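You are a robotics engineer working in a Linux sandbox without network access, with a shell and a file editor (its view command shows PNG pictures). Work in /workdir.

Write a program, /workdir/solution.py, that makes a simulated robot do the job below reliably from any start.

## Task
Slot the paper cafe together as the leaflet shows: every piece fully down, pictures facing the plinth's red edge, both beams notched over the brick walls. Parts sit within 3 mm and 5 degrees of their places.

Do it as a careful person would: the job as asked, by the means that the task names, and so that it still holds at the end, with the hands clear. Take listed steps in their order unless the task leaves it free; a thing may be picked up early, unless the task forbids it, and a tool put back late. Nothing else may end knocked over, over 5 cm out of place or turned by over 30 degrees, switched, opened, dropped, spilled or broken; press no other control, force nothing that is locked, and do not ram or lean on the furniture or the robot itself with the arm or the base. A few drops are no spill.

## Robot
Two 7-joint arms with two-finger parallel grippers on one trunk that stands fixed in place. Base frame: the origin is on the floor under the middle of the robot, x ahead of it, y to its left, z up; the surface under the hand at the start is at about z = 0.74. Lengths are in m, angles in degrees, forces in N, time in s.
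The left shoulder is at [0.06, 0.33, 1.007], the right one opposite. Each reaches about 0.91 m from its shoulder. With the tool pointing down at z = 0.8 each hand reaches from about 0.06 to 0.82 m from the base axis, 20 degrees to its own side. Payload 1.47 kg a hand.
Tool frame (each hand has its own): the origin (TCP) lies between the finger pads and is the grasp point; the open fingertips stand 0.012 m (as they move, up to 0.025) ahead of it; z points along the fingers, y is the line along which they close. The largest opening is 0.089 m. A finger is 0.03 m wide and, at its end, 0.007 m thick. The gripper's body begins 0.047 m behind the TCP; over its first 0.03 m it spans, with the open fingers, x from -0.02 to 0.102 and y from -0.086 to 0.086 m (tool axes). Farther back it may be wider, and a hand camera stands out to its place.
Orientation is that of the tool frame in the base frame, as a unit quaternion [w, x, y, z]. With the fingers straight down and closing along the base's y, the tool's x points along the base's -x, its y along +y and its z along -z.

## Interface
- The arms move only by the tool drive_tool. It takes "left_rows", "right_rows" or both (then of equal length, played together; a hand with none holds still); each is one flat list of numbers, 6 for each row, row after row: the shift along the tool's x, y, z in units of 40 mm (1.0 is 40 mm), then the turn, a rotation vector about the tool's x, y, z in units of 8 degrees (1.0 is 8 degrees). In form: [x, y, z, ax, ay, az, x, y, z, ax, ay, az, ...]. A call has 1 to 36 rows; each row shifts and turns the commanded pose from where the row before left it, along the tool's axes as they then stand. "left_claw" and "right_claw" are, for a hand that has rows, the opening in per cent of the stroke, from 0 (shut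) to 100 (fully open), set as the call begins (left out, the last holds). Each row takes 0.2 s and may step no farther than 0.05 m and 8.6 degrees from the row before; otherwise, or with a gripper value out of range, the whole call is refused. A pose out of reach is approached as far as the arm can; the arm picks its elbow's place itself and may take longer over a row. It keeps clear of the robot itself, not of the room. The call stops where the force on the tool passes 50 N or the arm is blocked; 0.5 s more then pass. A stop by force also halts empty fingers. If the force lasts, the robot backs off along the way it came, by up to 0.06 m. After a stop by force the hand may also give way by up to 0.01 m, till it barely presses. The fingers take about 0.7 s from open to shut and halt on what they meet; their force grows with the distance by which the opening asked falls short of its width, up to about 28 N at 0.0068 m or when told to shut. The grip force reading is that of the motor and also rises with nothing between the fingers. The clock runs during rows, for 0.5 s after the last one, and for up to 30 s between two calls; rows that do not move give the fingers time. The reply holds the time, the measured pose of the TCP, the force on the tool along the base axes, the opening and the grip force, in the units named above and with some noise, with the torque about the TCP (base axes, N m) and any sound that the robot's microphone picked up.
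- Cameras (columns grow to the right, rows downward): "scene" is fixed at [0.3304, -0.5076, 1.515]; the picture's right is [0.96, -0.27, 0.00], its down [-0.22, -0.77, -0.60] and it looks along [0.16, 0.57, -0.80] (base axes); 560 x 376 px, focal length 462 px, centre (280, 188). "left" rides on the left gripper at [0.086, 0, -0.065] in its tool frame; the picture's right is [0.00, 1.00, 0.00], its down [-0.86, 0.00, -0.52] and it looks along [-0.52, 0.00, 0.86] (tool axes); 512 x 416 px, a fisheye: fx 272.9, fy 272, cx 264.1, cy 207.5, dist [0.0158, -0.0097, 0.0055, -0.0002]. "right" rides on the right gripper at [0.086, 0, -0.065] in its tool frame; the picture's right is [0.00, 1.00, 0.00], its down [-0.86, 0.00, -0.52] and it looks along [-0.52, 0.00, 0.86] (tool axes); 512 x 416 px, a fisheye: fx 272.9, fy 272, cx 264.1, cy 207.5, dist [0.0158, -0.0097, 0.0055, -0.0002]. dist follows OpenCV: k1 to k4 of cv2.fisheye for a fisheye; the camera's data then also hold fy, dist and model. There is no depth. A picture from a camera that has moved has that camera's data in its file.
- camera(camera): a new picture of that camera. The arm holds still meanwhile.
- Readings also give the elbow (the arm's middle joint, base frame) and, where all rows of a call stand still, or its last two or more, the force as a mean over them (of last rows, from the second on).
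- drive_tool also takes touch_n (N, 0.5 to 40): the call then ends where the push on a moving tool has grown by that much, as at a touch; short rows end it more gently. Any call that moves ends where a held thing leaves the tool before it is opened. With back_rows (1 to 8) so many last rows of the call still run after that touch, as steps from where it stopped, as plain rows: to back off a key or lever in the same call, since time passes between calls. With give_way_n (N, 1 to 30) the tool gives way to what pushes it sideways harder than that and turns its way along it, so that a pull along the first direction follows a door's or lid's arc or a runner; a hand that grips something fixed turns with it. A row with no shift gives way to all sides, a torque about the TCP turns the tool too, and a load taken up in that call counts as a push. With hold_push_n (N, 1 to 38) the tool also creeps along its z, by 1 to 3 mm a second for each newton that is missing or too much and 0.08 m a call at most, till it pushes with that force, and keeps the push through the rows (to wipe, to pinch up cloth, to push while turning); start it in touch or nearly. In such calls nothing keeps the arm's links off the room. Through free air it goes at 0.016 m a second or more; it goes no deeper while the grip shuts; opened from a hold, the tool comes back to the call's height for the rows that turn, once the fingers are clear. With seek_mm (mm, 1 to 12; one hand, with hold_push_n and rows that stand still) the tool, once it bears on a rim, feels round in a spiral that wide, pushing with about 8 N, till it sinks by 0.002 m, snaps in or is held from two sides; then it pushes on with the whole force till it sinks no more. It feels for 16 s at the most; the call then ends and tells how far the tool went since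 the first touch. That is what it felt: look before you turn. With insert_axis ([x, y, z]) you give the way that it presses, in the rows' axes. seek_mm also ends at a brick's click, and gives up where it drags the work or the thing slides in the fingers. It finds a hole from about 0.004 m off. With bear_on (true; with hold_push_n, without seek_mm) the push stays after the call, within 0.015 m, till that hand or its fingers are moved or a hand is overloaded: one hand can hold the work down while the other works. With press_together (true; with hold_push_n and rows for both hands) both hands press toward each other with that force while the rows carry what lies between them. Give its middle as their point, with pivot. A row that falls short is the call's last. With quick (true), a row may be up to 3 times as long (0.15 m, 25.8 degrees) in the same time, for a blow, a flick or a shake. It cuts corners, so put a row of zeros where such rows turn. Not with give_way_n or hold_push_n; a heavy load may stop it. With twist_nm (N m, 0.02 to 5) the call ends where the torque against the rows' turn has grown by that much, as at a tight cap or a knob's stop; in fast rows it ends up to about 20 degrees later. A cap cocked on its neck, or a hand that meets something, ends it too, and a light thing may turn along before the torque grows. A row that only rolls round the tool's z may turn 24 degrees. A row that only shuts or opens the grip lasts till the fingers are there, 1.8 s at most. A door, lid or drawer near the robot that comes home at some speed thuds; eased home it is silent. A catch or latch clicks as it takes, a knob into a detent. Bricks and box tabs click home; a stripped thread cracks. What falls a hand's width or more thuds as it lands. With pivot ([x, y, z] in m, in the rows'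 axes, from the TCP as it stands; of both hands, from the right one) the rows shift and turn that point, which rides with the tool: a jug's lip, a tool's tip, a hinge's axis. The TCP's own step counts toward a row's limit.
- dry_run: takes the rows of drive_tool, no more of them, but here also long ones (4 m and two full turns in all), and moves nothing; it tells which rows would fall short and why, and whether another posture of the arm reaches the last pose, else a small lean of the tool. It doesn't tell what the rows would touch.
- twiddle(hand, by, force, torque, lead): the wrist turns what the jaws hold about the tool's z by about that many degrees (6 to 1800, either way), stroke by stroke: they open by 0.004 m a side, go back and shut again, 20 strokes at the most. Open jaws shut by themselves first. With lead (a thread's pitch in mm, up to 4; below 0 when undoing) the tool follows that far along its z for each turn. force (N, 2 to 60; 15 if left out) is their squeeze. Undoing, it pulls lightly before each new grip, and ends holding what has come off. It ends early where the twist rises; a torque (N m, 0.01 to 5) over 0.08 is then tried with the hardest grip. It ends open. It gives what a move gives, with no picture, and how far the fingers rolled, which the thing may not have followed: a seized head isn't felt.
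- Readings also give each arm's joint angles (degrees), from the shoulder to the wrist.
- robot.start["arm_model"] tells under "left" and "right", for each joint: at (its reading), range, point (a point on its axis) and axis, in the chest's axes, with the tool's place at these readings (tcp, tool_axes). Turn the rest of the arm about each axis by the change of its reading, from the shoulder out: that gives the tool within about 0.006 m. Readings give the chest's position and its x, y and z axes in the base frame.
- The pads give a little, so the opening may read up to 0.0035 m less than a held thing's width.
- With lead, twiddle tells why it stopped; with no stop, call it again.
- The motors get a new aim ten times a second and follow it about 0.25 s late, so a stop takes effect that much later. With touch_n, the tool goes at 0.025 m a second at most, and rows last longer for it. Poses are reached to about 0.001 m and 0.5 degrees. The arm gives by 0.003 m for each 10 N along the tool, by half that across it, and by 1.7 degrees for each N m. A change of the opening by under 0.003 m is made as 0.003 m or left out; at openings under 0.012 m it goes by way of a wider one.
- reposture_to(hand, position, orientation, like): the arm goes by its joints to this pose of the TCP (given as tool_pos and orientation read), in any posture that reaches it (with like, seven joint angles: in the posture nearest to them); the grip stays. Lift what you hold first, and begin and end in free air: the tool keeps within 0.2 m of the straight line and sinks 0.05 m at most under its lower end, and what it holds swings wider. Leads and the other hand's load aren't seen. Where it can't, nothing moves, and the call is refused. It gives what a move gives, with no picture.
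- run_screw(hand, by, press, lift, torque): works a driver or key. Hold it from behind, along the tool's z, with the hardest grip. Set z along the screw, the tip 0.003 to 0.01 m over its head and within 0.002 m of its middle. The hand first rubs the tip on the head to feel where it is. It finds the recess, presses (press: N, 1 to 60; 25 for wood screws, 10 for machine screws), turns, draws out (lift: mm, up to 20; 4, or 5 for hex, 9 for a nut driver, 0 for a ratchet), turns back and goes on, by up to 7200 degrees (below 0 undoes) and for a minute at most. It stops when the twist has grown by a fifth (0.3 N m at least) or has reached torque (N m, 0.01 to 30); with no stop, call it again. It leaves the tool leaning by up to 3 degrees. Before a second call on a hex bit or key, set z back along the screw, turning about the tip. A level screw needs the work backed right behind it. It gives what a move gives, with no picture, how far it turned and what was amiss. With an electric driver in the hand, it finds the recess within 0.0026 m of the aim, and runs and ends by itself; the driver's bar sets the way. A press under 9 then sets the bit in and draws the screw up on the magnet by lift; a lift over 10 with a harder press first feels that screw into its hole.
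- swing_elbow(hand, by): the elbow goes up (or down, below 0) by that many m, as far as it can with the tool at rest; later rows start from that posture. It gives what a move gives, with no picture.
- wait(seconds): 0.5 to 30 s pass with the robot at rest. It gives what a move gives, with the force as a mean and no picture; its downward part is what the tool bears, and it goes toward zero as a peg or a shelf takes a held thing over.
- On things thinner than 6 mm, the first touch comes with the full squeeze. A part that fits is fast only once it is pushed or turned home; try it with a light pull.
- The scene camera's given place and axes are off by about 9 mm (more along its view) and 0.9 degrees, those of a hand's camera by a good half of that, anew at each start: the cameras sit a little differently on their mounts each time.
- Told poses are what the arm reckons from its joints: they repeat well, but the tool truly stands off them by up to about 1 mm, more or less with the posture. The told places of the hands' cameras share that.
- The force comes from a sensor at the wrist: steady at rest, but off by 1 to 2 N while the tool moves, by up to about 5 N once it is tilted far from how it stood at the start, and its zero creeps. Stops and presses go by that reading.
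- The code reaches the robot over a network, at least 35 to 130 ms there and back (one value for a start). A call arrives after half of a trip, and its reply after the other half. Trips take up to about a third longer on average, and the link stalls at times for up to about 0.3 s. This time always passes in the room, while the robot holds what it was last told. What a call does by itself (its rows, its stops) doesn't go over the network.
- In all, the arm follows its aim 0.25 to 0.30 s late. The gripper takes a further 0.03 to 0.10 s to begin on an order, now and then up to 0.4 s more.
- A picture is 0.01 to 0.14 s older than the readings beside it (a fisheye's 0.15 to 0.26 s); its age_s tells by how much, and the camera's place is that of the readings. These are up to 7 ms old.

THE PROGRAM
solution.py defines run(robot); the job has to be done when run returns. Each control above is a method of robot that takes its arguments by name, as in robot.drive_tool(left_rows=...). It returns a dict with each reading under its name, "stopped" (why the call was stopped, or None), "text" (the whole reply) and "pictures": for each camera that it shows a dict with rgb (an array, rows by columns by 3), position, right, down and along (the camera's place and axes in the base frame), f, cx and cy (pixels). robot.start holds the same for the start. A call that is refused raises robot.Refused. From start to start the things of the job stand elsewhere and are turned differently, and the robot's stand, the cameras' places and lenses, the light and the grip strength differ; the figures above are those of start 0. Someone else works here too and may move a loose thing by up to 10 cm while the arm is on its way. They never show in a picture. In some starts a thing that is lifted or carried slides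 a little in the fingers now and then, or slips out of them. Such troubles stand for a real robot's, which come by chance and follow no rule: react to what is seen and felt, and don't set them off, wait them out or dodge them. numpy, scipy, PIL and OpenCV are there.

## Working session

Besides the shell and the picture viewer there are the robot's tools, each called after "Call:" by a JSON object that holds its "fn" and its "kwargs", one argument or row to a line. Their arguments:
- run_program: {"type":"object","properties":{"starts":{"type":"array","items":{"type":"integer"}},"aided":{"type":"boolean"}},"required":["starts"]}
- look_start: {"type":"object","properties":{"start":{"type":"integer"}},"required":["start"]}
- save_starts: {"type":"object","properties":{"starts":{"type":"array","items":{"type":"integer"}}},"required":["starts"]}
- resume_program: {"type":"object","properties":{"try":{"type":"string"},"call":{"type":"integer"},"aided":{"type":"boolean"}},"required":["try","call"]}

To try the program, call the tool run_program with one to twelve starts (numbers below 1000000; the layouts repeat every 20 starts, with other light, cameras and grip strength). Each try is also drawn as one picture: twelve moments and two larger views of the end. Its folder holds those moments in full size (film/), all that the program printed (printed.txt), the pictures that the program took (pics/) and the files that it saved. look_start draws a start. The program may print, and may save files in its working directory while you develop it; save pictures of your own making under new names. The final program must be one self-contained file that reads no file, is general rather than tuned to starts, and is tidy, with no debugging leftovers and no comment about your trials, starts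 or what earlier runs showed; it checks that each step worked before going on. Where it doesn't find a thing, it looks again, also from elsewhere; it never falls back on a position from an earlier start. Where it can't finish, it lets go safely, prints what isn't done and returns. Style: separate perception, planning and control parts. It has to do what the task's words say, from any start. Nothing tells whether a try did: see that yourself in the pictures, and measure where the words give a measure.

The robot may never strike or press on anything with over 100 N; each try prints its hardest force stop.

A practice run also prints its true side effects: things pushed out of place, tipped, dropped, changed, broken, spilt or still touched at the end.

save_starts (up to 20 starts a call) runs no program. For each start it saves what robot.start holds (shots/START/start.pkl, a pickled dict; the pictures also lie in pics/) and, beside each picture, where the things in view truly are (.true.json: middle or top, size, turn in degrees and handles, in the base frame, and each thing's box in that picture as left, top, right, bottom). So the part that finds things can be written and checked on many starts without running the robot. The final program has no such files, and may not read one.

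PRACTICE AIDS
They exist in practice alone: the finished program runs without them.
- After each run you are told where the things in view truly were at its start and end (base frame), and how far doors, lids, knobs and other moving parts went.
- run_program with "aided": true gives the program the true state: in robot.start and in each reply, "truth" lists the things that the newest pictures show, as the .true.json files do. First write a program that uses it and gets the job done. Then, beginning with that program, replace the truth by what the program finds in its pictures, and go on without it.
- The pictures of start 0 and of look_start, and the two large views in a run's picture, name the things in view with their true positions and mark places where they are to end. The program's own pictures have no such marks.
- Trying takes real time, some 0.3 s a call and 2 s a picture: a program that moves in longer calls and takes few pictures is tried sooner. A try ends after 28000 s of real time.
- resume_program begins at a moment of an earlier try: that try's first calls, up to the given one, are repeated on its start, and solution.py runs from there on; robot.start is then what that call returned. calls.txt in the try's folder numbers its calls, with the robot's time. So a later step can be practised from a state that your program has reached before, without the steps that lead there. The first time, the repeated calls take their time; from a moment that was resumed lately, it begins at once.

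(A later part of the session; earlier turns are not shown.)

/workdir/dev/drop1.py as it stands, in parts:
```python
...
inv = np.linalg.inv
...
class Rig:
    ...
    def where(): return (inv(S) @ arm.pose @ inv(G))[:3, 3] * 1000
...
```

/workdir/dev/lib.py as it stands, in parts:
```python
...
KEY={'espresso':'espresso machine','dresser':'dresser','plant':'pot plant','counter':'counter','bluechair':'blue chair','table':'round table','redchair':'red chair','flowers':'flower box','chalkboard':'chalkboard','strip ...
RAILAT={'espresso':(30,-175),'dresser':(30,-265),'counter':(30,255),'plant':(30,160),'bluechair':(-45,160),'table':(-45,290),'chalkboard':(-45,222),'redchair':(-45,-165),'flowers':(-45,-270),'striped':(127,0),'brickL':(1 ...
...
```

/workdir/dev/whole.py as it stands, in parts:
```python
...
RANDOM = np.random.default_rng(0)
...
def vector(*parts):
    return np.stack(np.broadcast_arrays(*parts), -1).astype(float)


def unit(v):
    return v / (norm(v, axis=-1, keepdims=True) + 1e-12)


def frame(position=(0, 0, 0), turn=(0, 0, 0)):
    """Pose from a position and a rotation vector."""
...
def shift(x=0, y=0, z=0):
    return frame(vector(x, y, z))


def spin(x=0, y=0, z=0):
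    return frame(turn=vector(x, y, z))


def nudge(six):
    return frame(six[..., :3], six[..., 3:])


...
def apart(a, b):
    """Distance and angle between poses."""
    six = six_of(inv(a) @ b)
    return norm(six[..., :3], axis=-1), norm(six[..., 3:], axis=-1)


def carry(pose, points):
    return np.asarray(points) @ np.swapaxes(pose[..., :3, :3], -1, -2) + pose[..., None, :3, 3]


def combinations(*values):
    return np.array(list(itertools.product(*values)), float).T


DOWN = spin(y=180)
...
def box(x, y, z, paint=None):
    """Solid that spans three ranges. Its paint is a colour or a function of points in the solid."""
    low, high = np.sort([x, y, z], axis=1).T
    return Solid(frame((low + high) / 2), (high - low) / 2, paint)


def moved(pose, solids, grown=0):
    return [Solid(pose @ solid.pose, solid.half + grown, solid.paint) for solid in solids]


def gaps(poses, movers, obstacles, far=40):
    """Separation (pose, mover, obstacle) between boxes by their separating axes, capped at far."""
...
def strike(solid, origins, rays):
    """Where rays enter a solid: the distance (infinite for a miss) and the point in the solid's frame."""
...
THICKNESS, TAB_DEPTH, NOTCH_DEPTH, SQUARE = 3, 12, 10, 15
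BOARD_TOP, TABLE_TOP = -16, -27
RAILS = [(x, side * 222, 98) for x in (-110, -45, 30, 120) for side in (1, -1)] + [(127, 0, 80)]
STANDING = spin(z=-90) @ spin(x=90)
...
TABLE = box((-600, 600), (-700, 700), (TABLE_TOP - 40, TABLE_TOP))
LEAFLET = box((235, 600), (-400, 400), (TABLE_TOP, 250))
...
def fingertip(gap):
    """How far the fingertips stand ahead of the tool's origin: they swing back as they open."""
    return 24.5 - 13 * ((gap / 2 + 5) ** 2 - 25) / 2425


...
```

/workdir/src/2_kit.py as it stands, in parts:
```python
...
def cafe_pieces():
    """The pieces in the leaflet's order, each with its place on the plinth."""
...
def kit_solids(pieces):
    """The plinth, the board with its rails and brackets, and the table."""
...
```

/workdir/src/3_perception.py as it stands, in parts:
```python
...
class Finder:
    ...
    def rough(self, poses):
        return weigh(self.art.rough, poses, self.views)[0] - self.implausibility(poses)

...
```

View /workdir/view/a2.png

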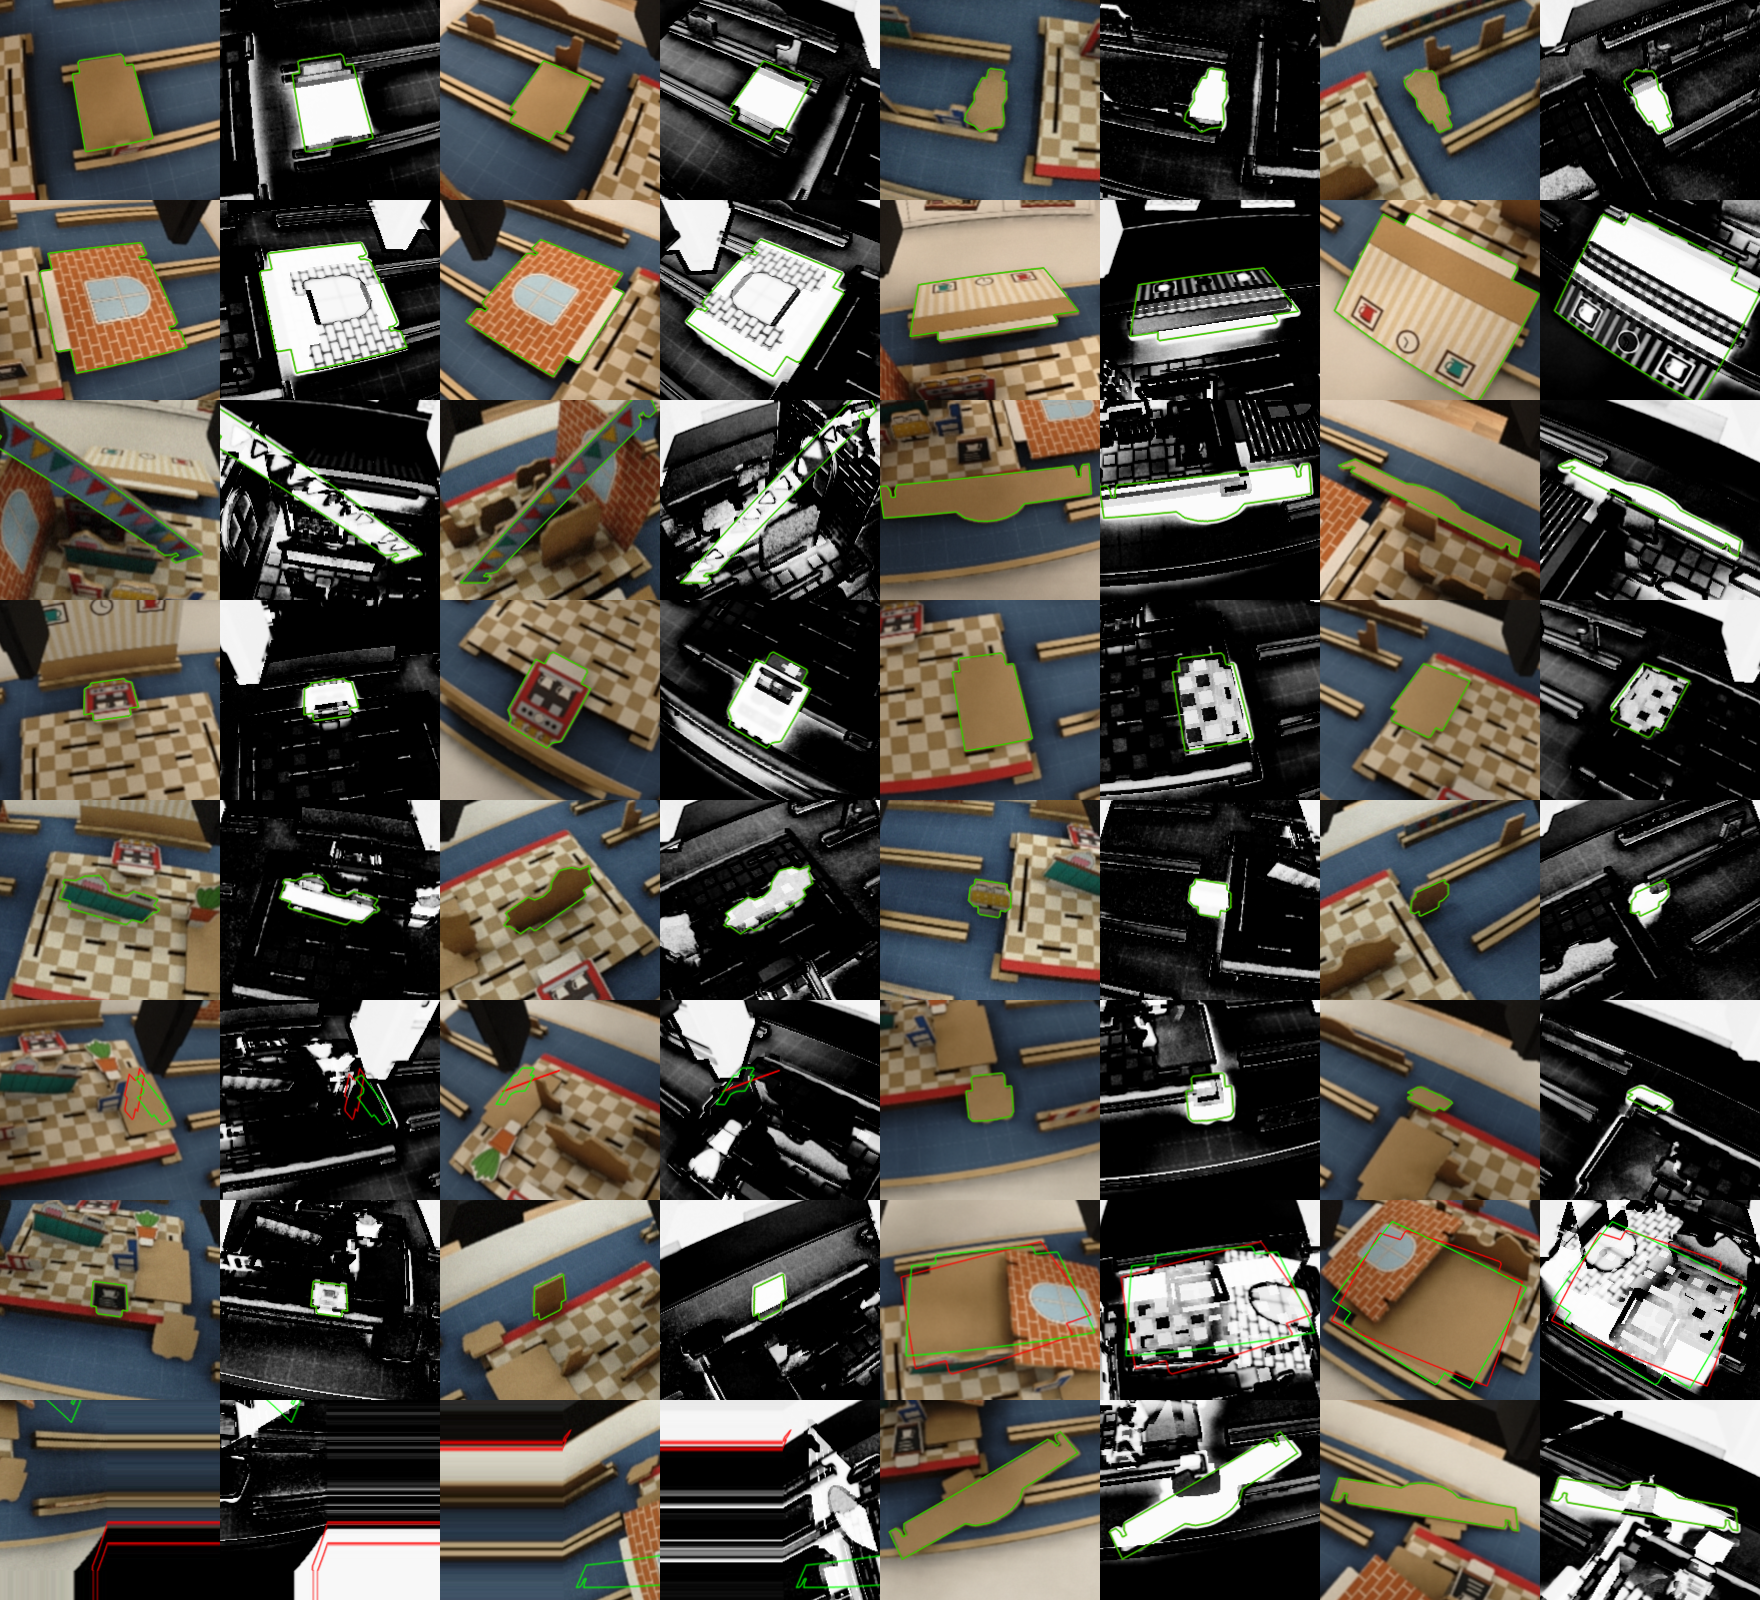

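```bash
cd /workdir; python3 - <<'E'
import pickle,numpy as np
for i in range(0,20,3):
    s=pickle.load(open(f'shots/{i}/start.pkl','rb'))
    print(i,s['chest position'],s['chest axes'][0],s['left_tool_pos'],s['right_tool_pos'],s['left_joint angles'][6],s['right_joint angles'][6])
print(s.keys()); print(s['arm_model']['left'])
E
cat > src/4_planning.py <<'E'


# ---------------------------------------------------------------------------------------------
# Planning: the robot's shape and reach, paths, viewpoints and grasps
# ---------------------------------------------------------------------------------------------

FULL_GAP, GRASP_GAP, RELEASE_GAP, PAD = 89, 18, 12, 16
UPPER_ARM, FOREARM, WRIST_OFFSET, HAND_LENGTH = 297, 351, 76, 247
SAG, LIFT, HOVER = 26, 42, 32
UP = np.array([0, 0, 1.0])


def fingertip(gap):
    """How far the fingertips stand ahead of the tool's origin: they swing back as they open."""
    return 24.5 - 13 * ((gap / 2 + 5) ** 2 - 25) / 2425


PALM = [box((-36, 40), (-52, 52), (-155, -47)), box((-58, -30), (-21, 21), (-122, -80)),
        box((74, 114), (-21, 21), (-100, -60)), box((38, 95), (-10, 10), (-132, -88)),
        box((-48, 48), (-48, 48), (-290, -155))]
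SLEEVE = [box((-48, 48), (-48, 48), (-FOREARM, 40))]


def hand_solids(gap, shut_to=None):
    """The hand, with the room that its fingers sweep if they shut to a smaller gap."""
    shut_to = gap if shut_to is None else shut_to
    tip = fingertip(shut_to)
    return [box((-PAD, PAD), (side * shut_to / 2, side * (gap / 2 + thick)), (tip - back, tip - front))
            for thick, front, back in ((7, 0, 12), (12, 12, 43), (30, 43, 56), (47, 56, 85))
            for side in (1, -1)] + PALM


def across(v, axis):
    return v - axis * (v * axis).sum(-1, keepdims=True)


def forearm(shoulder, tools):
    """The forearm's pose (at the wrist, z away from the raised elbow) and how far the arm is stretched."""
    axis = tools[..., :3, 2]
    above_hand, elbow = tools[..., :3, 3] - HAND_LENGTH * axis, shoulder + 200 * UP
    for _ in range(2):
        wrist = above_hand - WRIST_OFFSET * unit(across(above_hand - elbow, axis))
        stretch, span = norm(wrist - shoulder, axis=-1, keepdims=True), unit(wrist - shoulder)
        along = np.clip((stretch ** 2 + UPPER_ARM ** 2 - FOREARM ** 2) / (2 * stretch), -UPPER_ARM, UPPER_ARM)
        elbow = shoulder + span * along + unit(across(UP, span)) * np.sqrt(UPPER_ARM ** 2 - along ** 2)
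    return frame(wrist, swing_to(UP, unit(wrist - elbow))), stretch[..., 0]


def swing_to(start, end):
    return unit(np.cross(start, end)) * np.degrees(np.arccos(np.clip(end @ start, -1, 1)))[..., None]


def strain(shoulder, tools, spare=1):
    """How awkward tool poses are for an arm: infinite beyond its limits, less some room to spare."""
    pose, stretch = forearm(shoulder, tools)
    x, y, z = np.moveaxis((pose[..., None, :3, 2] @ tools[..., :3, :3])[..., 0, :], -1, 0)
    roll_room, bend = np.degrees(abs(np.arctan2(y, -x))), np.degrees(np.arccos(np.clip(z, -1, 1)))
    tilt = np.degrees(np.arccos(np.clip(-tools[..., 2, 2], -1, 1)))
    possible = ((stretch < 642 - 8 * spare) & (stretch > 170 + 20 * spare) & (roll_room > 8 + 10 * spare)
                & (bend > 12 + 8 * spare) & (bend < 150 - 10 * spare) & (tilt < 105))
    cost = (tilt / 45) ** 2 + np.maximum(stretch - 570, 0) / 80 + np.maximum(40 - roll_room, 0) / 50
    return np.where(possible, cost, np.inf)


def within_reach(shoulder, tool):
    """The pose, drawn towards the shoulder as far as that is needed."""
    towards = unit(across(shoulder - tool[:3, 3], UP))
    poses = frame(np.arange(0, 200, 8)[:, None] * towards) @ tool
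    return poses[np.argmax(forearm(shoulder, poses)[1] < 630)]


def glide(shoulder, waypoints, step, turn):
    """Poses along waypoints, the first left out. The hand never rolls through the stop of its last joint."""
    tools = np.array(waypoints)
    swing = swing_to(-UP, tools[:, :3, 2])
    camera_side = (frame(turn=-swing) @ tools)[:, :2, 0]
    elbow_side = (frame(turn=-swing) @ forearm(shoulder, tools)[0])[:, :2, 2]
    stop = np.degrees(np.arctan2(elbow_side[:, 1], elbow_side[:, 0]))
    yaw = stop + (np.degrees(np.arctan2(-camera_side[:, 1], -camera_side[:, 0])) - stop) % 360
    states, legs = np.column_stack([tools[:, :3, 3], swing, yaw]), []
    for start, end in zip(states, states[1:]):
        change = end - start
        count = int(max(norm(change[:3]) / step, (norm(change[3:6]) + abs(change[6])) / turn)) + 1
        leg = np.linspace(start, end, count + 1)[1:]
        legs.append(nudge(leg[:, :6]) @ spin(z=leg[:, 6]) @ DOWN)
    return legs


# tool: its pose on the piece as it closes; grip: the same once closed; gap and width: the opening before and
# after; bite: how far the fingers overlap the piece; pitch: how far they turn it; lever: the piece's length
Grasp = namedtuple('Grasp', 'tool grip gap width bite pitch lever cost')


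def face_grasps(art, angles, pitches):
    """Grasps by the two faces, from some angles round the outline. Pitched ones scoop under an edge."""
    points, grasps = art.points[::7, :2], []
    for angle in angles:
        inward = -vector(np.sin(np.radians(angle)), np.cos(np.radians(angle)))
        sideways = vector(inward[1], -inward[0])
        deep, wide = points @ inward, (points - points.mean(0) * (0, 1)) @ sideways
        for offset in np.arange(-96, 97, 6 if art.width < 100 else 12):
            band = deep[abs(wide - offset) < PAD - 1]
            if not wide.min() + 4 < offset < wide.max() - 4:
                continue
            spot = inward * band.min() + sideways * (offset + points.mean(0)[1] * sideways[1])
            edge = frame((*spot, 0), (0, 0, 180 - angle)) @ spin(x=-90)
            for bite, pitch, roll in itertools.product((6, 9, 13, 18, 24, 29, 34), pitches, (0, 180)):
                area = (band < band.min() + bite).sum() * 7 / art.SCALE ** 2
                if area > max(110, 13 * bite) and (not pitch or bite in (6, 9, 18)):
                    slope, lever = np.radians(pitch), deep.max() - band.min()
                    gap = GRASP_GAP + 4 * round(bite * np.tan(abs(slope)) / 4)
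                    aside = np.sign(pitch) * (gap / 2 - 1.2 - THICKNESS / 2 / np.cos(slope))
                    cost = 14 / np.sqrt(bite) + abs(pitch) / 15 + abs(offset) / 25 + 10 / np.sqrt(area)
                    grasps.append((edge, roll, aside, gap, bite, pitch, lever, cost))
    edge, roll, aside, gap, bite, pitch, lever, cost = map(np.array, zip(*grasps))
    rolled, ahead = edge @ spin(z=roll), bite - fingertip(gap)
    return Grasp(rolled @ spin(x=pitch) @ shift(y=aside, z=ahead), rolled @ shift(z=ahead),
                 gap, np.full(len(gap), THICKNESS), bite, pitch, lever, cost)


def edge_grasps(art):
    """Pinches across two opposite edges, for a piece that lies flat."""
    points, grasps = art.points[::3], []
    for heading in (0, 90):
        along, wide = carry(spin(z=-heading), points)[:, :2].T
        for offset in np.arange(along.min() - 8, along.max() + 9, 2):
            band = abs(along - offset) < PAD - 1
            low, high = wide[band].min(), wide[band].max()
            sides = [along[band & (abs(wide - limit) < 1.2)] for limit in (low, high)]
            contact = min(side.max() for side in sides) - max(side.min() for side in sides)
            if high - low > 82 or contact < 6 or np.ptp(wide[abs(along - offset) < PAD + 2]) > high - low + 3:
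                continue
            width = 2 * round((high - low) / 2)
            for flip, roll, bite in itertools.product((0, 180), (0, 180), (2.0, 4.0, 7.0)):
                tool = (spin(z=heading) @ shift(offset, (low + high) / 2) @ spin(y=flip) @ spin(z=roll)
                        @ shift(z=bite - THICKNESS / 2 - fingertip(width)))
                cost = 4 + 3 / bite + 6 / contact + abs(offset - along.mean()) / 60
                grasps.append((tool, tool, min(width + 12, FULL_GAP), width, bite, 0, 0, cost))
    return grasps and Grasp(*map(np.array, zip(*grasps)))


def pick_out(grasps, index):
    return Grasp(*(field[index] for field in grasps))


def backed_off(tools, bite):
    return tools @ shift(z=-np.maximum(bite + 12, 25))


def scoop(tool, grasp):
    """Tool poses that tip a piece up about its far edge until it lies along the fingers."""
    angles = np.radians(grasp.pitch) * np.array([1, 0.75, 0.5, 0.25, 0])
    y, z = np.sin(angles[0]) - np.sin(angles), np.cos(angles[0]) - np.cos(angles)
    return tool @ shift(y=grasp.lever * y[1:], z=grasp.lever * z[1:])


class Scene:
    """All that is known to stand on the table."""

    def __init__(self):
        self.pieces = cafe_pieces()
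        self.kit = kit_solids(self.pieces)
        self.unsurveyed = [box((x - 10, x + 10), (y - half, y + half), (BOARD_TOP, 100)) for x, y, half in RAILS]

    def others(self, but):
        return [piece for piece in self.pieces if piece is not but and piece.pose is not None]

    def solids(self, but=None):
        pieces = [solid for piece in self.others(but) for solid in moved(piece.pose, piece.art.solids)]
        return [TABLE, *self.kit, *pieces]

    def obstacles(self, but=None):
        return [*self.solids(but), LEAFLET, *self.unsurveyed]

    def drawn(self, but=None):
        return [*self.kit, *(moved(piece.pose, [piece.art.drawn])[0] for piece in self.others(but))]


def load_solids(arm):
    return moved(inv(arm.grip), arm.held.art.solids) if arm.held else []


def arm_solids(shoulder, tool, hand):
    return moved(tool, hand) + moved(forearm(shoulder, tool)[0], SLEEVE)


class Planner:
    """Plans for arms in a scene. It reads the arms' state and moves nothing."""

    def __init__(self, scene):
        self.scene, self.grasp_sets = scene, {}

    def room(self, arm, tools, movers, mind_other=True):
        """For each tool pose, how much room each part has beyond its margin from each obstacle."""
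        rooms = [gaps(tools, movers, [*self.scene.obstacles(), arm.trunk], 8) - 5]
        if mind_other:
            other = arm.other
            parts = arm_solids(other.shoulder, other.pose, hand_solids(other.gap) + load_solids(other))
            rooms += [gaps(tools, movers, parts, 24) - 20, gaps(forearm(arm.shoulder, tools)[0], SLEEVE, parts, 24) - 20]
        return np.concatenate([room.reshape(len(tools), -1) for room in rooms], 1)

    def routes(self, arm, goal, gap, mind_other=True):
        """Free ways to a goal, the lowest first. A carried piece is given room to sag in the fingers."""
        start, load = arm.pose, load_solids(arm)
        sagged = [solid for part in (0.5, 1) for solid in moved(frame(-start[2, :3] * SAG * part), load)]
        movers = hand_solids(max(gap, arm.gap), min(gap, arm.gap)) + load + sagged
        ends = self.room(arm, np.array([start, goal]), movers, mind_other)
        if (self.room(arm, goal[None], hand_solids(gap) + load, mind_other) < -19).any():
            return
        allowed = np.minimum(ends.min(0), 0) - 0.5
        for way in self.ways(arm, start, goal):
            tools = np.concatenate(glide(arm.shoulder, [start, *way], 8, 4))
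            if (np.isfinite(strain(arm.shoulder, tools[2:], 0)).all()
                    and (self.room(arm, tools, movers, mind_other) > allowed).all()):
                yield way

    @staticmethod
    def ways(arm, start, goal):
        def lifted(pose, height):
            return within_reach(arm.shoulder, shift(z=max(height - pose[2, 3], 0)) @ pose)

        yield [goal]
        for rise in (0, 15, 35, 60, 90, 130):
            height = max(start[2, 3], goal[2, 3]) + rise
            first, last = lifted(start, height), lifted(goal, height)
            low = lifted(start, start[2, 3] + 12)
            for lane in goal[0, 3] + np.array([0, -20, 20, -45, 45] if arm.held else []):
                entry = frame((lane - goal[0, 3], start[1, 3] - goal[1, 3], 0)) @ last
                yield [first, within_reach(arm.shoulder, entry), shift(x=lane - goal[0, 3]) @ last, last, goal]
            yield [first, last, goal]
            yield [low, first, last, goal]
        yield [lifted(start, 200), arm.home, lifted(goal, 200), goal]

    def viewpoints(self, arm, points, faces, distance, gap, near=None, earlier=(), but=None):
        """Tool poses from which the arm's camera sees the points, and the plinth if it can; the best first.
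        Faces are the directions that the points are best seen from; earlier cameras are kept away from."""
        count, middle, near = 5000, points.mean(0), arm.pose if near is None else near
        turns = frame(turn=RANDOM.normal(size=(count, 3)) * (17, 17, 0)) @ spin(z=RANDOM.uniform(0, 360, count))
        sight = unit(vector(*RANDOM.uniform(-0.5, 0.5, (2, count)), 1)) * RANDOM.uniform(*distance, (count, 1))
        tools = turns @ DOWN
        tools[:, :3, 3] = middle - (tools @ arm.mount @ frame(sight))[:, :3, 3]
        tools[0] = arm.pose
        cameras = (tools @ arm.mount)[:, :3, 3]
        bearing, away = unit(cameras - middle), norm(cameras - middle, axis=-1)
        quality = np.clip((bearing @ np.transpose(faces)).max(-1) / 0.8, 0, 1) * np.minimum(distance[0] / away, 1) ** 0.7
        for camera in earlier:
            quality *= np.minimum(norm(bearing - unit(camera - middle), axis=-1) / 0.8, 1)
        travel, turn = apart(near, tools)
        cost = 0.15 * strain(arm.shoulder, tools) + travel / 1500 + turn / 900
        best = np.argsort(cost - quality)[:400]
        best = best[np.isfinite(cost[best])]
        hand = hand_solids(gap) + load_solids(arm)
        best = best[self.room(arm, tools[best], moved(np.eye(4), hand, 5)).min(-1) > 0][:120]
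        other = arm.other
        blocking = self.scene.solids(but) + moved(other.pose, hand_solids(other.gap), 2)
        corners = vector(*combinations(range(-3, 5), range(-5, 6, 2)), 0.1) * SQUARE
        seen, chequer = (visible(arm.mount, tools[best], spots, hand, blocking) for spots in (points, corners))
        score = quality[best] * seen.mean(-1) / max(seen.mean(-1).max(initial=0), 0.05) - cost[best]
        score += 0.3 * np.minimum(chequer.sum(-1) / 16, 1) * (norm(middle[:2]) < 130)
        return tools[best[np.argsort(-score)]][:8]

    def grasps_of(self, art):
        """The grasps that can seat a cutout, and all those that can pick it up."""
        if art not in self.grasp_sets:
            sets = [face_grasps(art, range(0, 360, 15), (0, 15, -15, 28, -28, 38, -38, 48, -48)), edge_grasps(art)]
            every = Grasp(*map(np.concatenate, zip(*filter(None, sets))))
            self.grasp_sets[art] = tuple(pick_out(grasps, gaps(grasps.grip, PALM, art.solids, 5).min((1, 2)) > 4)
                                         for grasps in (face_grasps(art, (0, 10, -10, 20, -20, 30, -30), [0]), every))
        return self.grasp_sets[art]

    def seating(self, arm, piece, grips):
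        """For each grip: the cost of seating the piece with it (infinite if that can't be done), and the seat."""
        costs = np.full((len(piece.seats), len(grips)), np.inf)
        for cost, seat in zip(costs, piece.seats):
            tools = seat @ grips
            high = shift(z=piece.depth + HOVER) @ tools
            cost[:] = np.maximum(strain(arm.shoulder, tools), strain(arm.shoulder, high))
            cost += np.where((abs(grips[:, 2, 1]) > 0.99) & (grips[:, 1, 2] < -0.7), 0, np.inf)
            cost += np.maximum(abs((grips @ shift(z=12))[:, 0, 3]) - max(piece.art.tab / 2, 12), 0) / 8
            index = np.nonzero(np.isfinite(cost))[0]
            for pose in (tools, backed_off(tools, 10), high):
                if len(index):
                    room = gaps(pose[index], hand_solids(RELEASE_GAP), self.scene.obstacles(piece), 4).min((1, 2))
                    cost[index] += np.where(room > 1.5, (4 - room) / 8, np.inf)
        return costs.min(0), np.array(piece.seats)[costs.argmin(0)]

    def reaching(self, arm, piece, pose, grasps, extra=()):
        """For each grasp: the cost of taking the piece at a pose with it, infinite if the hand doesn't fit."""
        tools, obstacles = pose @ grasps.tool, [*self.scene.obstacles(piece), *extra]
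        before, after = backed_off(tools, grasps.bite), shift(z=LIFT) @ tools
        cost = np.max([strain(arm.shoulder, poses) for poses in (tools, before, after)], 0)
        for gap, width in set(zip(grasps.gap, grasps.width)):
            for poses, shut_to in ((tools, width), (tools @ shift(z=-12), gap), (before, gap), (after, width)):
                index = np.nonzero(np.isfinite(cost) & (grasps.gap == gap) & (grasps.width == width))[0]
                if len(index):
                    room = gaps(poses[index], hand_solids(gap, shut_to), obstacles, 4).min((1, 2))
                    cost[index] += np.where(room > 0.2, (4 - room) / 6, np.inf)
        return cost

    def takeovers(self, taker, piece, grip, width):
        """The seating grasps that leave the giver's hand room, the best first."""
        grasps = self.grasps_of(piece.art)[0]
        giver = moved(grip, hand_solids(min(width + 12, FULL_GAP), width))
        room = np.min([gaps(tools, hand_solids(GRASP_GAP + 6, THICKNESS), giver, 6).min((1, 2))
                       for tools in (grasps.tool, backed_off(grasps.tool, grasps.bite))], 0)
        grasps = pick_out(grasps, room > 3)
        cost = grasps.cost + self.seating(taker, piece, grasps.grip)[0] if len(grasps.cost) else grasps.cost
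        return pick_out(grasps._replace(cost=cost), np.argsort(cost)[:np.isfinite(cost).sum()])

    def grasp(self, arms, piece, pose, whim=0):
        """The best arm and grasp for a piece at a pose: one that can seat it, else one to hand it over from.
        Whim varies the choice, so that what has failed isn't simply repeated."""
        options = []
        for direct, grasps in zip((True, False), self.grasps_of(piece.art)):
            for arm in arms:
                bound = grasps.cost + strain(arm.shoulder, pose @ grasps.tool) + whim * RANDOM.random(len(grasps.cost))
                order = np.argsort(bound)[:np.isfinite(bound).sum()]
                found = 0
                for index in np.array_split(order, len(order) // 300 + 1) if len(order) else []:
                    batch = pick_out(grasps, index)
                    cost = bound[index] + self.reaching(arm, piece, pose, batch)
                    seating, seats = self.seating(arm, piece, batch.grip)
                    seating += apart(pose @ batch.grip, seats @ batch.grip)[1] / 400
                    for i in np.argsort(cost + (seating if direct else np.minimum(seating, 8)))[:12]:
                        grasp = pick_out(batch, i)
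                        if np.isfinite(cost[i]) and not direct and not arm.other.held:
                            onward = self.takeovers(arm.other, piece, grasp.grip, grasp.width).cost
                            seating[i] = min(seating[i], 2 + onward.min(initial=np.inf))
                        if np.isfinite(cost[i] + seating[i]):
                            options.append((cost[i] + seating[i], arm, grasp))
                            found += 1
                    if found >= 12:
                        break
            if options and min(option[0] for option in options) < 9:
                break
        return min(options, key=lambda option: option[0])[1:] if options else None

    def meetings(self, giver, taker):
        """Pairs of tool poses at which one hand can take a piece over from the other, the best first."""
        count, piece = 12000, giver.held
        grasps = self.takeovers(taker, piece, giver.grip, giver.gap)
        if not len(grasps.cost):
            return
        grasps = pick_out(grasps, np.minimum(RANDOM.geometric(0.12, count), len(grasps.cost)) - 1)
        between = (giver.shoulder + taker.shoulder) / 2 * (1, 1, 0)
        middles = between + RANDOM.uniform((270, -130, 60), (480, 130, 220), (count, 3))
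        poses = frame(middles, Rotation.random(count, RANDOM).as_rotvec(degrees=True)) @ inv(piece.art.centre)
        gives, takes = poses @ giver.grip, poses @ grasps.tool
        spread = (forearm(giver.shoulder, gives)[0] - forearm(taker.shoulder, takes)[0])[:, 1, 3] * giver.side
        cost = grasps.cost + np.maximum(250 - spread, 0) / 60 + middles[:, 2] / 150
        for arm, tools in ((giver, gives), (taker, takes)):
            cost += np.maximum(strain(arm.shoulder, tools, 2.5), strain(arm.shoulder, tools @ shift(z=-50), 2))
        cost += apart(giver.pose, gives)[1] / 200
        for i in np.argsort(cost)[:min(np.isfinite(cost).sum(), 150)]:
            holding, taking = hand_solids(giver.gap) + load_solids(giver), hand_solids(GRASP_GAP + 6)
            if (self.room(giver, gives[i, None], moved(np.eye(4), holding, 20), False).min() > 0
                    and self.room(taker, takes[i, None], moved(np.eye(4), taking, 15), False).min() > 0
                    and gaps(np.eye(4)[None], arm_solids(giver.shoulder, gives[i], PALM[-1:]),
                             arm_solids(taker.shoulder, takes[i], PALM[-1:])).min() > 35):
                yield gives[i], takes[i]


def visible(mount, tools, points, hand, blocking):
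    """Which points the camera on a hand sees from each tool pose."""
    if not len(tools):
        return np.zeros((0, len(points)), bool)
    x, y, z = np.moveaxis(carry(inv(tools @ mount), points), -1, 0)
    seen = (np.hypot(x, y) < 1.15 * z) & (abs(y) < 0.8 * z)
    for solids, origins, spots in ((hand, mount[:3, 3], carry(inv(tools), points)),
                                   (blocking, (tools @ mount)[:, None, :3, 3], points)):
        rays, distance = unit(spots - origins), norm(spots - origins, axis=-1)
        for solid in solids:
            seen &= strike(solid, origins, rays)[0] > distance - 2
    return seen


def next_poke(misses, tolerance):
    """Where (along and across a slot) to try next: the spot most likely to fit, given where it didn't."""
    spots = vector(*combinations(np.arange(-2.4, 2.5, 0.3), np.arange(-2, 2.1, 0.2)))
    odds = np.exp(-0.5 * norm(spots / (0.8, 0.6), axis=-1) ** 2)

    def fits(at):
        return np.prod(1 / (1 + np.exp((abs(spots - at) - tolerance) / 0.12)), -1)

    for miss in misses:
        odds *= 1 - 0.9 * fits(miss)
    return max(spots, key=lambda spot: odds @ fits(spot))
E
cat > dev/q1.py <<'E'
from lib import *
import json
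class A:
    def __init__(s,side,K):
        s.side=side; s.name='left' if side>0 else 'right'; s.shoulder=carry(inv(K),[(60,330*side,1007)])[0]; s.home=inv(K)@frame((330,300*side,1030),(0,0,30*side))@DOWN
        s.pose=s.home; s.gap=89; s.held=None; s.trunk=moved(inv(K),[box((-200,130),(-450,450),(0,1100))])[0]
        s.mount=frame((86,0,-64),Rotation.from_matrix(np.array([[0,1,0],[-.856,0,-.517],[-.517,0,.856]]).T).as_rotvec(degrees=True))
def setup(i):
    t=[t for t in json.load(open(f'shots/{i}/pics/000_scene.true.json'))['things'] if 'plinth' in t['name']][0]
    K=frame(np.multiply(t['centre'],1000)+(0,0,8)); sc=Scene(); sc.unsurveyed=[]
    P={p.name:p for p in sc.pieces}
    for k,n in KEY.items(): P[n].pose=shift(*RAILAT[k],-16)@STANDING
    L,R=A(1,K),A(-1,K); L.other=R; R.other=L
    return K,sc,P,L,R
def desc(g): return 'w%d bite %d pitch %d at %s ang %d'%(g.width,g.bite,g.pitch,(g.grip@shift(z=fingertip(g.width)))[:2,3].round(),np.degrees(np.arctan2(-g.grip[0,2],-g.grip[1,2])))
if __name__=='__main__':
  sets=None
  for i in map(int,sys.argv[1:]):
    K,sc,P,L,R=setup(i); pl=Planner(sc); print('start',i,K[:3,3])
    def go(arm,goal,gap):
        w=next(pl.routes(arm,goal,gap),None); note=''
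        if w is None:
            w2=next(pl.routes(arm.other,arm.other.home,arm.other.gap),None); note='park' if w2 else 'NOPARK'; arm.other.pose=arm.other.home
            w=next(pl.routes(arm,goal,gap),None)
        arm.pose=goal; arm.gap=gap
        return note+('%d/%d'%(len(w),max(x[2,3] for x in w)-goal[2,3]) if w else 'NONE')
    for p in sc.pieces:
        t=time.time(); arm,g=pl.grasp([L,R],p,p.pose); t1=time.time()-t
        tool=p.pose@g.tool; pre=backed_off(tool,g.bite); pts=carry(p.pose,p.art.rough.points[::3])
        vp=pl.viewpoints(arm,pts,[p.pose[:3,2]],(130,220),g.gap,pre,but=p)
        log=[go(arm,vp[0],g.gap) if len(vp) else 'NOVIEW',go(arm,pre,g.gap)]
        arm.pose=shift(z=LIFT)@tool; arm.held=p; arm.grip=g.grip; arm.gap=3; p.pose=None
        c,seat=pl.seating(arm,p,g.grip[None]); hov=shift(z=p.depth+HOVER)@seat[0]
        log.append(go(arm,hov@g.grip,3))
        o=arm.other; vp2=pl.viewpoints(o,carry(hov,p.art.rough.points[::3]),[hov[:3,2],-hov[:3,2]][:1+p.art.both_sides],(170,280),89)
        log.append(go(o,vp2[0],89) if len(vp2) else 'NOVIEW'); cam=(o.pose@o.mount)[:3,3]-hov[:3,3]
        arm.held=None; p.pose=seat[0]; arm.gap=12; arm.pose=backed_off(seat[0]@g.grip,g.bite)
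        print('%-17s'%p.name,arm.name[0],desc(g),log,'cam',cam.round(),'%.1f %.1fs'%(t1,time.time()-t))
E
python3 dev/q1.py 19 0
```

```text
0 [0.0, 0.0, 1.0071] [1.0, 0.0004, 0.0] [0.3814, 0.3733, 1.079] [0.462, -0.0259, 1.0901] 146.3 -142.1
3 [0.0, -0.0, 1.007] [1.0, 0.0004, 0.0] [0.4472, 0.1192, 1.0085] [0.4087, -0.2174, 1.0245] -151.5 -138.2
6 [0.0001, -0.0, 1.007] [1.0, 0.0004, 0.0] [0.4091, 0.2169, 1.0845] [0.371, -0.1256, 1.0776] -156.3 -138.5
9 [-0.0, 0.0002, 1.007] [1.0, 0.0, 0.0] [0.4242, 0.1848, 1.0393] [0.4473, -0.1211, 1.0299] -154.1 -150.0
12 [-0.0001, -0.0, 1.007] [1.0, 0.0, 0.0] [0.6171, 0.2476, 0.9936] [0.4836, -0.227, 1.0037] -160.9 -140.3
15 [0.0001, 0.0001, 1.0069] [1.0, 0.0, 0.0] [0.3968, 0.2378, 1.0635] [0.3776, -0.1038, 1.0718] -157.5 -141.4
18 [0.0001, 0.0002, 1.0071] [1.0, 0.0, 0.0] [0.4312, 0.3555, 0.9978] [0.3875, -0.0598, 1.0584] -148.7 -140.6
dict_keys(['stopped', 'text', 't', 'left_tool_pos', 'left_orientation', 'left_force', 'left_ft_torque', 'left_finger_gap', 'left_grasp_force', 'left_joint angles', 'left_elbow', 'right_tool_pos', 'right_orientation', 'right_force', 'right_ft_torque', 'right_finger_gap', 'right_grasp_force', 'right_joint angles', 'right_elbow', 'chest position', 'chest axes', 'pictures', 'arm_model'])
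{'at': [72.8, -47.91, -57.86, 128.95, -39.32, 83.44, -148.73], 'range': [[-175.0, 175.0], [-116.0, 118.0], [-175.0, 175.0], [-3.0, 181.0], [-175.0, 175.0], [-95.0, 178.0], [-175.0, 175.0]], 'point': [[0.06, 0.33, 0.0], [0.06, 0.33, 0.0], [-0.0043, 0.5377, 0.1964], [0.0437, 0.533, 0.2171], [0.3658, 0.3947, 0.2376], [0.3658, 0.3947, 0.2376], [0.4308, 0.3553, 0.1406]], 'axis': [[0.0, 0.0, -1.0], [0.9553, 0.2957, 0.0], [0.2195, -0.7089, -0.6703], [0.3403, 0.6995, -0.6284], [-0.8491, 0.5158, 0.1143], [0.5193, 0.8546, 0.0014], [-0.0006, -0.0012, 1.0]], 'slides': [False, False, False, False, False, False, False], 'tcp': [0.4309, 0.3555, -0.0092], 'tool_axes': [[-1.0, 0.0002, -0.0006], [0.0002, 1.0, 0.0012], [0.0006, 0.0012, -1.0]]}
start 19 [ 570. -140.  767.]
espresso machine  r w3 bite 34 pitch 0 at [-0. 37.] ang 0 ['1/0', '3/0', '5/0', '1/0'] cam [-223.   34.  102.] 0.4 0.6s
dresser           r w3 bite 34 pitch 0 at [-0. 44.] ang 0 ['1/0', '3/0', '5/0', '1/0'] cam [-210.  118.   89.] 0.5 0.7s
pot plant         r w3 bite 24 pitch 0 at [-0. 40.] ang 0 ['NOVIEW', 'park1/0', '5/0', '1/0'] cam [-183.  109.   80.] 0.3 0.5s
counter           l w3 bite 24 pitch 0 at [-2. 36.] ang -10 ['3/27', '1/0', 'park5/0', '1/0'] cam [-224.   23.   83.] 0.5 0.7s
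blue chair        r w3 bite 29 pitch 0 at [-0. 24.] ang 0 ['1/0', 'park1/0', '5/0', '1/0'] cam [-216.   54.   98.] 0.2 0.3s
round table       l w3 bite 24 pitch 0 at [-0. 26.] ang -10 ['1/0', '3/0', 'park5/0', '3/180'] cam [-187. -115.   72.] 0.3 0.5s
red chair         r w3 bite 34 pitch 0 at [-0. 19.] ang 0 ['4/215', 'park3/0', '5/0', '1/0'] cam [-202.    8.  -19.] 0.2 0.5s
flower box        r w3 bite 24 pitch 0 at [-0. 15.] ang 0 ['1/0', '1/0', '5/0', '1/0'] cam [-214.   55.   19.] 0.2 0.4s
chalkboard        r w3 bite 29 pitch 0 at [-0. 19.] ang 0 ['1/0', '1/0', '5/0', '1/0'] cam [-214.  159.   19.] 0.3 0.4s
striped wall      r w3 bite 34 pitch 0 at [ 4. 80.] ang 9 ['3/35', '3/0', '5/0', '1/0'] cam [-201.  110.  146.] 0.8 1.0s
left brick wall   l w3 bite 34 pitch 0 at [-4. 80.] ang -10 ['1/0', '3/0', 'park5/0', 'park1/0'] cam [ -16. -203.   82.] 0.6 0.9s
right brick wall  r w3 bite 34 pitch 0 at [-0. 77.] ang 0 ['3/80', '3/0', '1/0', '4/70'] cam [ 57. 226. 186.] 0.1 0.3s
bunting beam      r w3 bite 13 pitch 0 at [-0. 13.] ang 0 ['park3/81', '1/0', '5/0', '1/0'] cam [-237.   59.  120.] 0.6 0.9s
awning beam       r w3 bite 24 pitch 0 at [-0. 13.] ang 0 ['3/68', '1/0', 'park5/0', '1/0'] cam [-243.   26.  141.] 0.5 0.7s
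start 0 [420.  60. 767.]
espresso machine  l w3 bite 34 pitch 0 at [-0. 37.] ang 0 ['1/0', '3/0', '5/0', '1/0'] cam [-196. -127.   73.] 0.4 0.6s
dresser           r w3 bite 34 pitch 0 at [-0. 44.] ang 0 ['4/194', '3/0', 'park5/0', '1/0'] cam [-248.    5.  130.] 0.5 0.8s
pot plant         l w3 bite 24 pitch 0 at [-0. 40.] ang 0 ['park3/69', '3/0', '5/0', 'park1/0'] cam [-214.    4.  157.] 0.3 0.6s
counter           l w3 bite 24 pitch 0 at [-0. 32.] ang 0 ['3/151', '1/0', '5/0', '1/0'] cam [-204.  -11.   41.] 0.5 0.8s
blue chair        l w3 bite 29 pitch 0 at [-0. 24.] ang 0 ['3/90', '1/0', 'park5/0', '1/0'] cam [-207.  -86.  129.] 0.2 0.6s
round table       l w3 bite 24 pitch 0 at [-0. 26.] ang -10 ['1/0', '1/0', '5/0', '1/0'] cam [-199. -115.   76.] 0.3 0.5s
red chair         l w3 bite 34 pitch 0 at [-0. 19.] ang 0 ['NOVIEW', 'park1/0', '5/0', '1/0'] cam [-200. -145.   73.] 0.2 0.4s
flower box        l w3 bite 24 pitch 0 at [-0. 15.] ang 0 ['NOVIEW', 'parkNONE', '3/0', '1/0'] cam [-190. -173.  120.] 0.3 0.4s
chalkboard        l w3 bite 29 pitch 0 at [-0. 19.] ang 0 ['1/0', '1/0', '5/0', 'NOVIEW'] cam [-190.  -69.  120.] 0.3 0.5s
striped wall      l w3 bite 34 pitch 0 at [-0. 77.] ang 0 ['NOPARK3/15', '3/0', '5/0', '1/0'] cam [-217.  -18.  198.] 0.9 1.2s
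left brick wall   l w3 bite 34 pitch 0 at [-0. 77.] ang 0 ['3/42', '3/0', '1/0', 'park1/0'] cam [ -27. -219.  118.] 0.7 1.0s
right brick wall  r w3 bite 34 pitch 0 at [-0. 77.] ang 0 ['1/0', '1/0', '1/0', '4/106'] cam [ 19. 239. 174.] 0.2 0.4s
bunting beam      l w3 bite 13 pitch 0 at [ 0. 16.] ang 9 ['3/89', '1/0', 'park5/0', '1/0'] cam [-234.  -76.  134.] 0.6 0.8s
awning beam       l w3 bite 24 pitch 0 at [-0. 13.] ang 0 ['NOVIEW', 'parkNONE', 'parkNONE', 'NOVIEW'] cam [-124. -317.  195.] 0.5 1.2s
```

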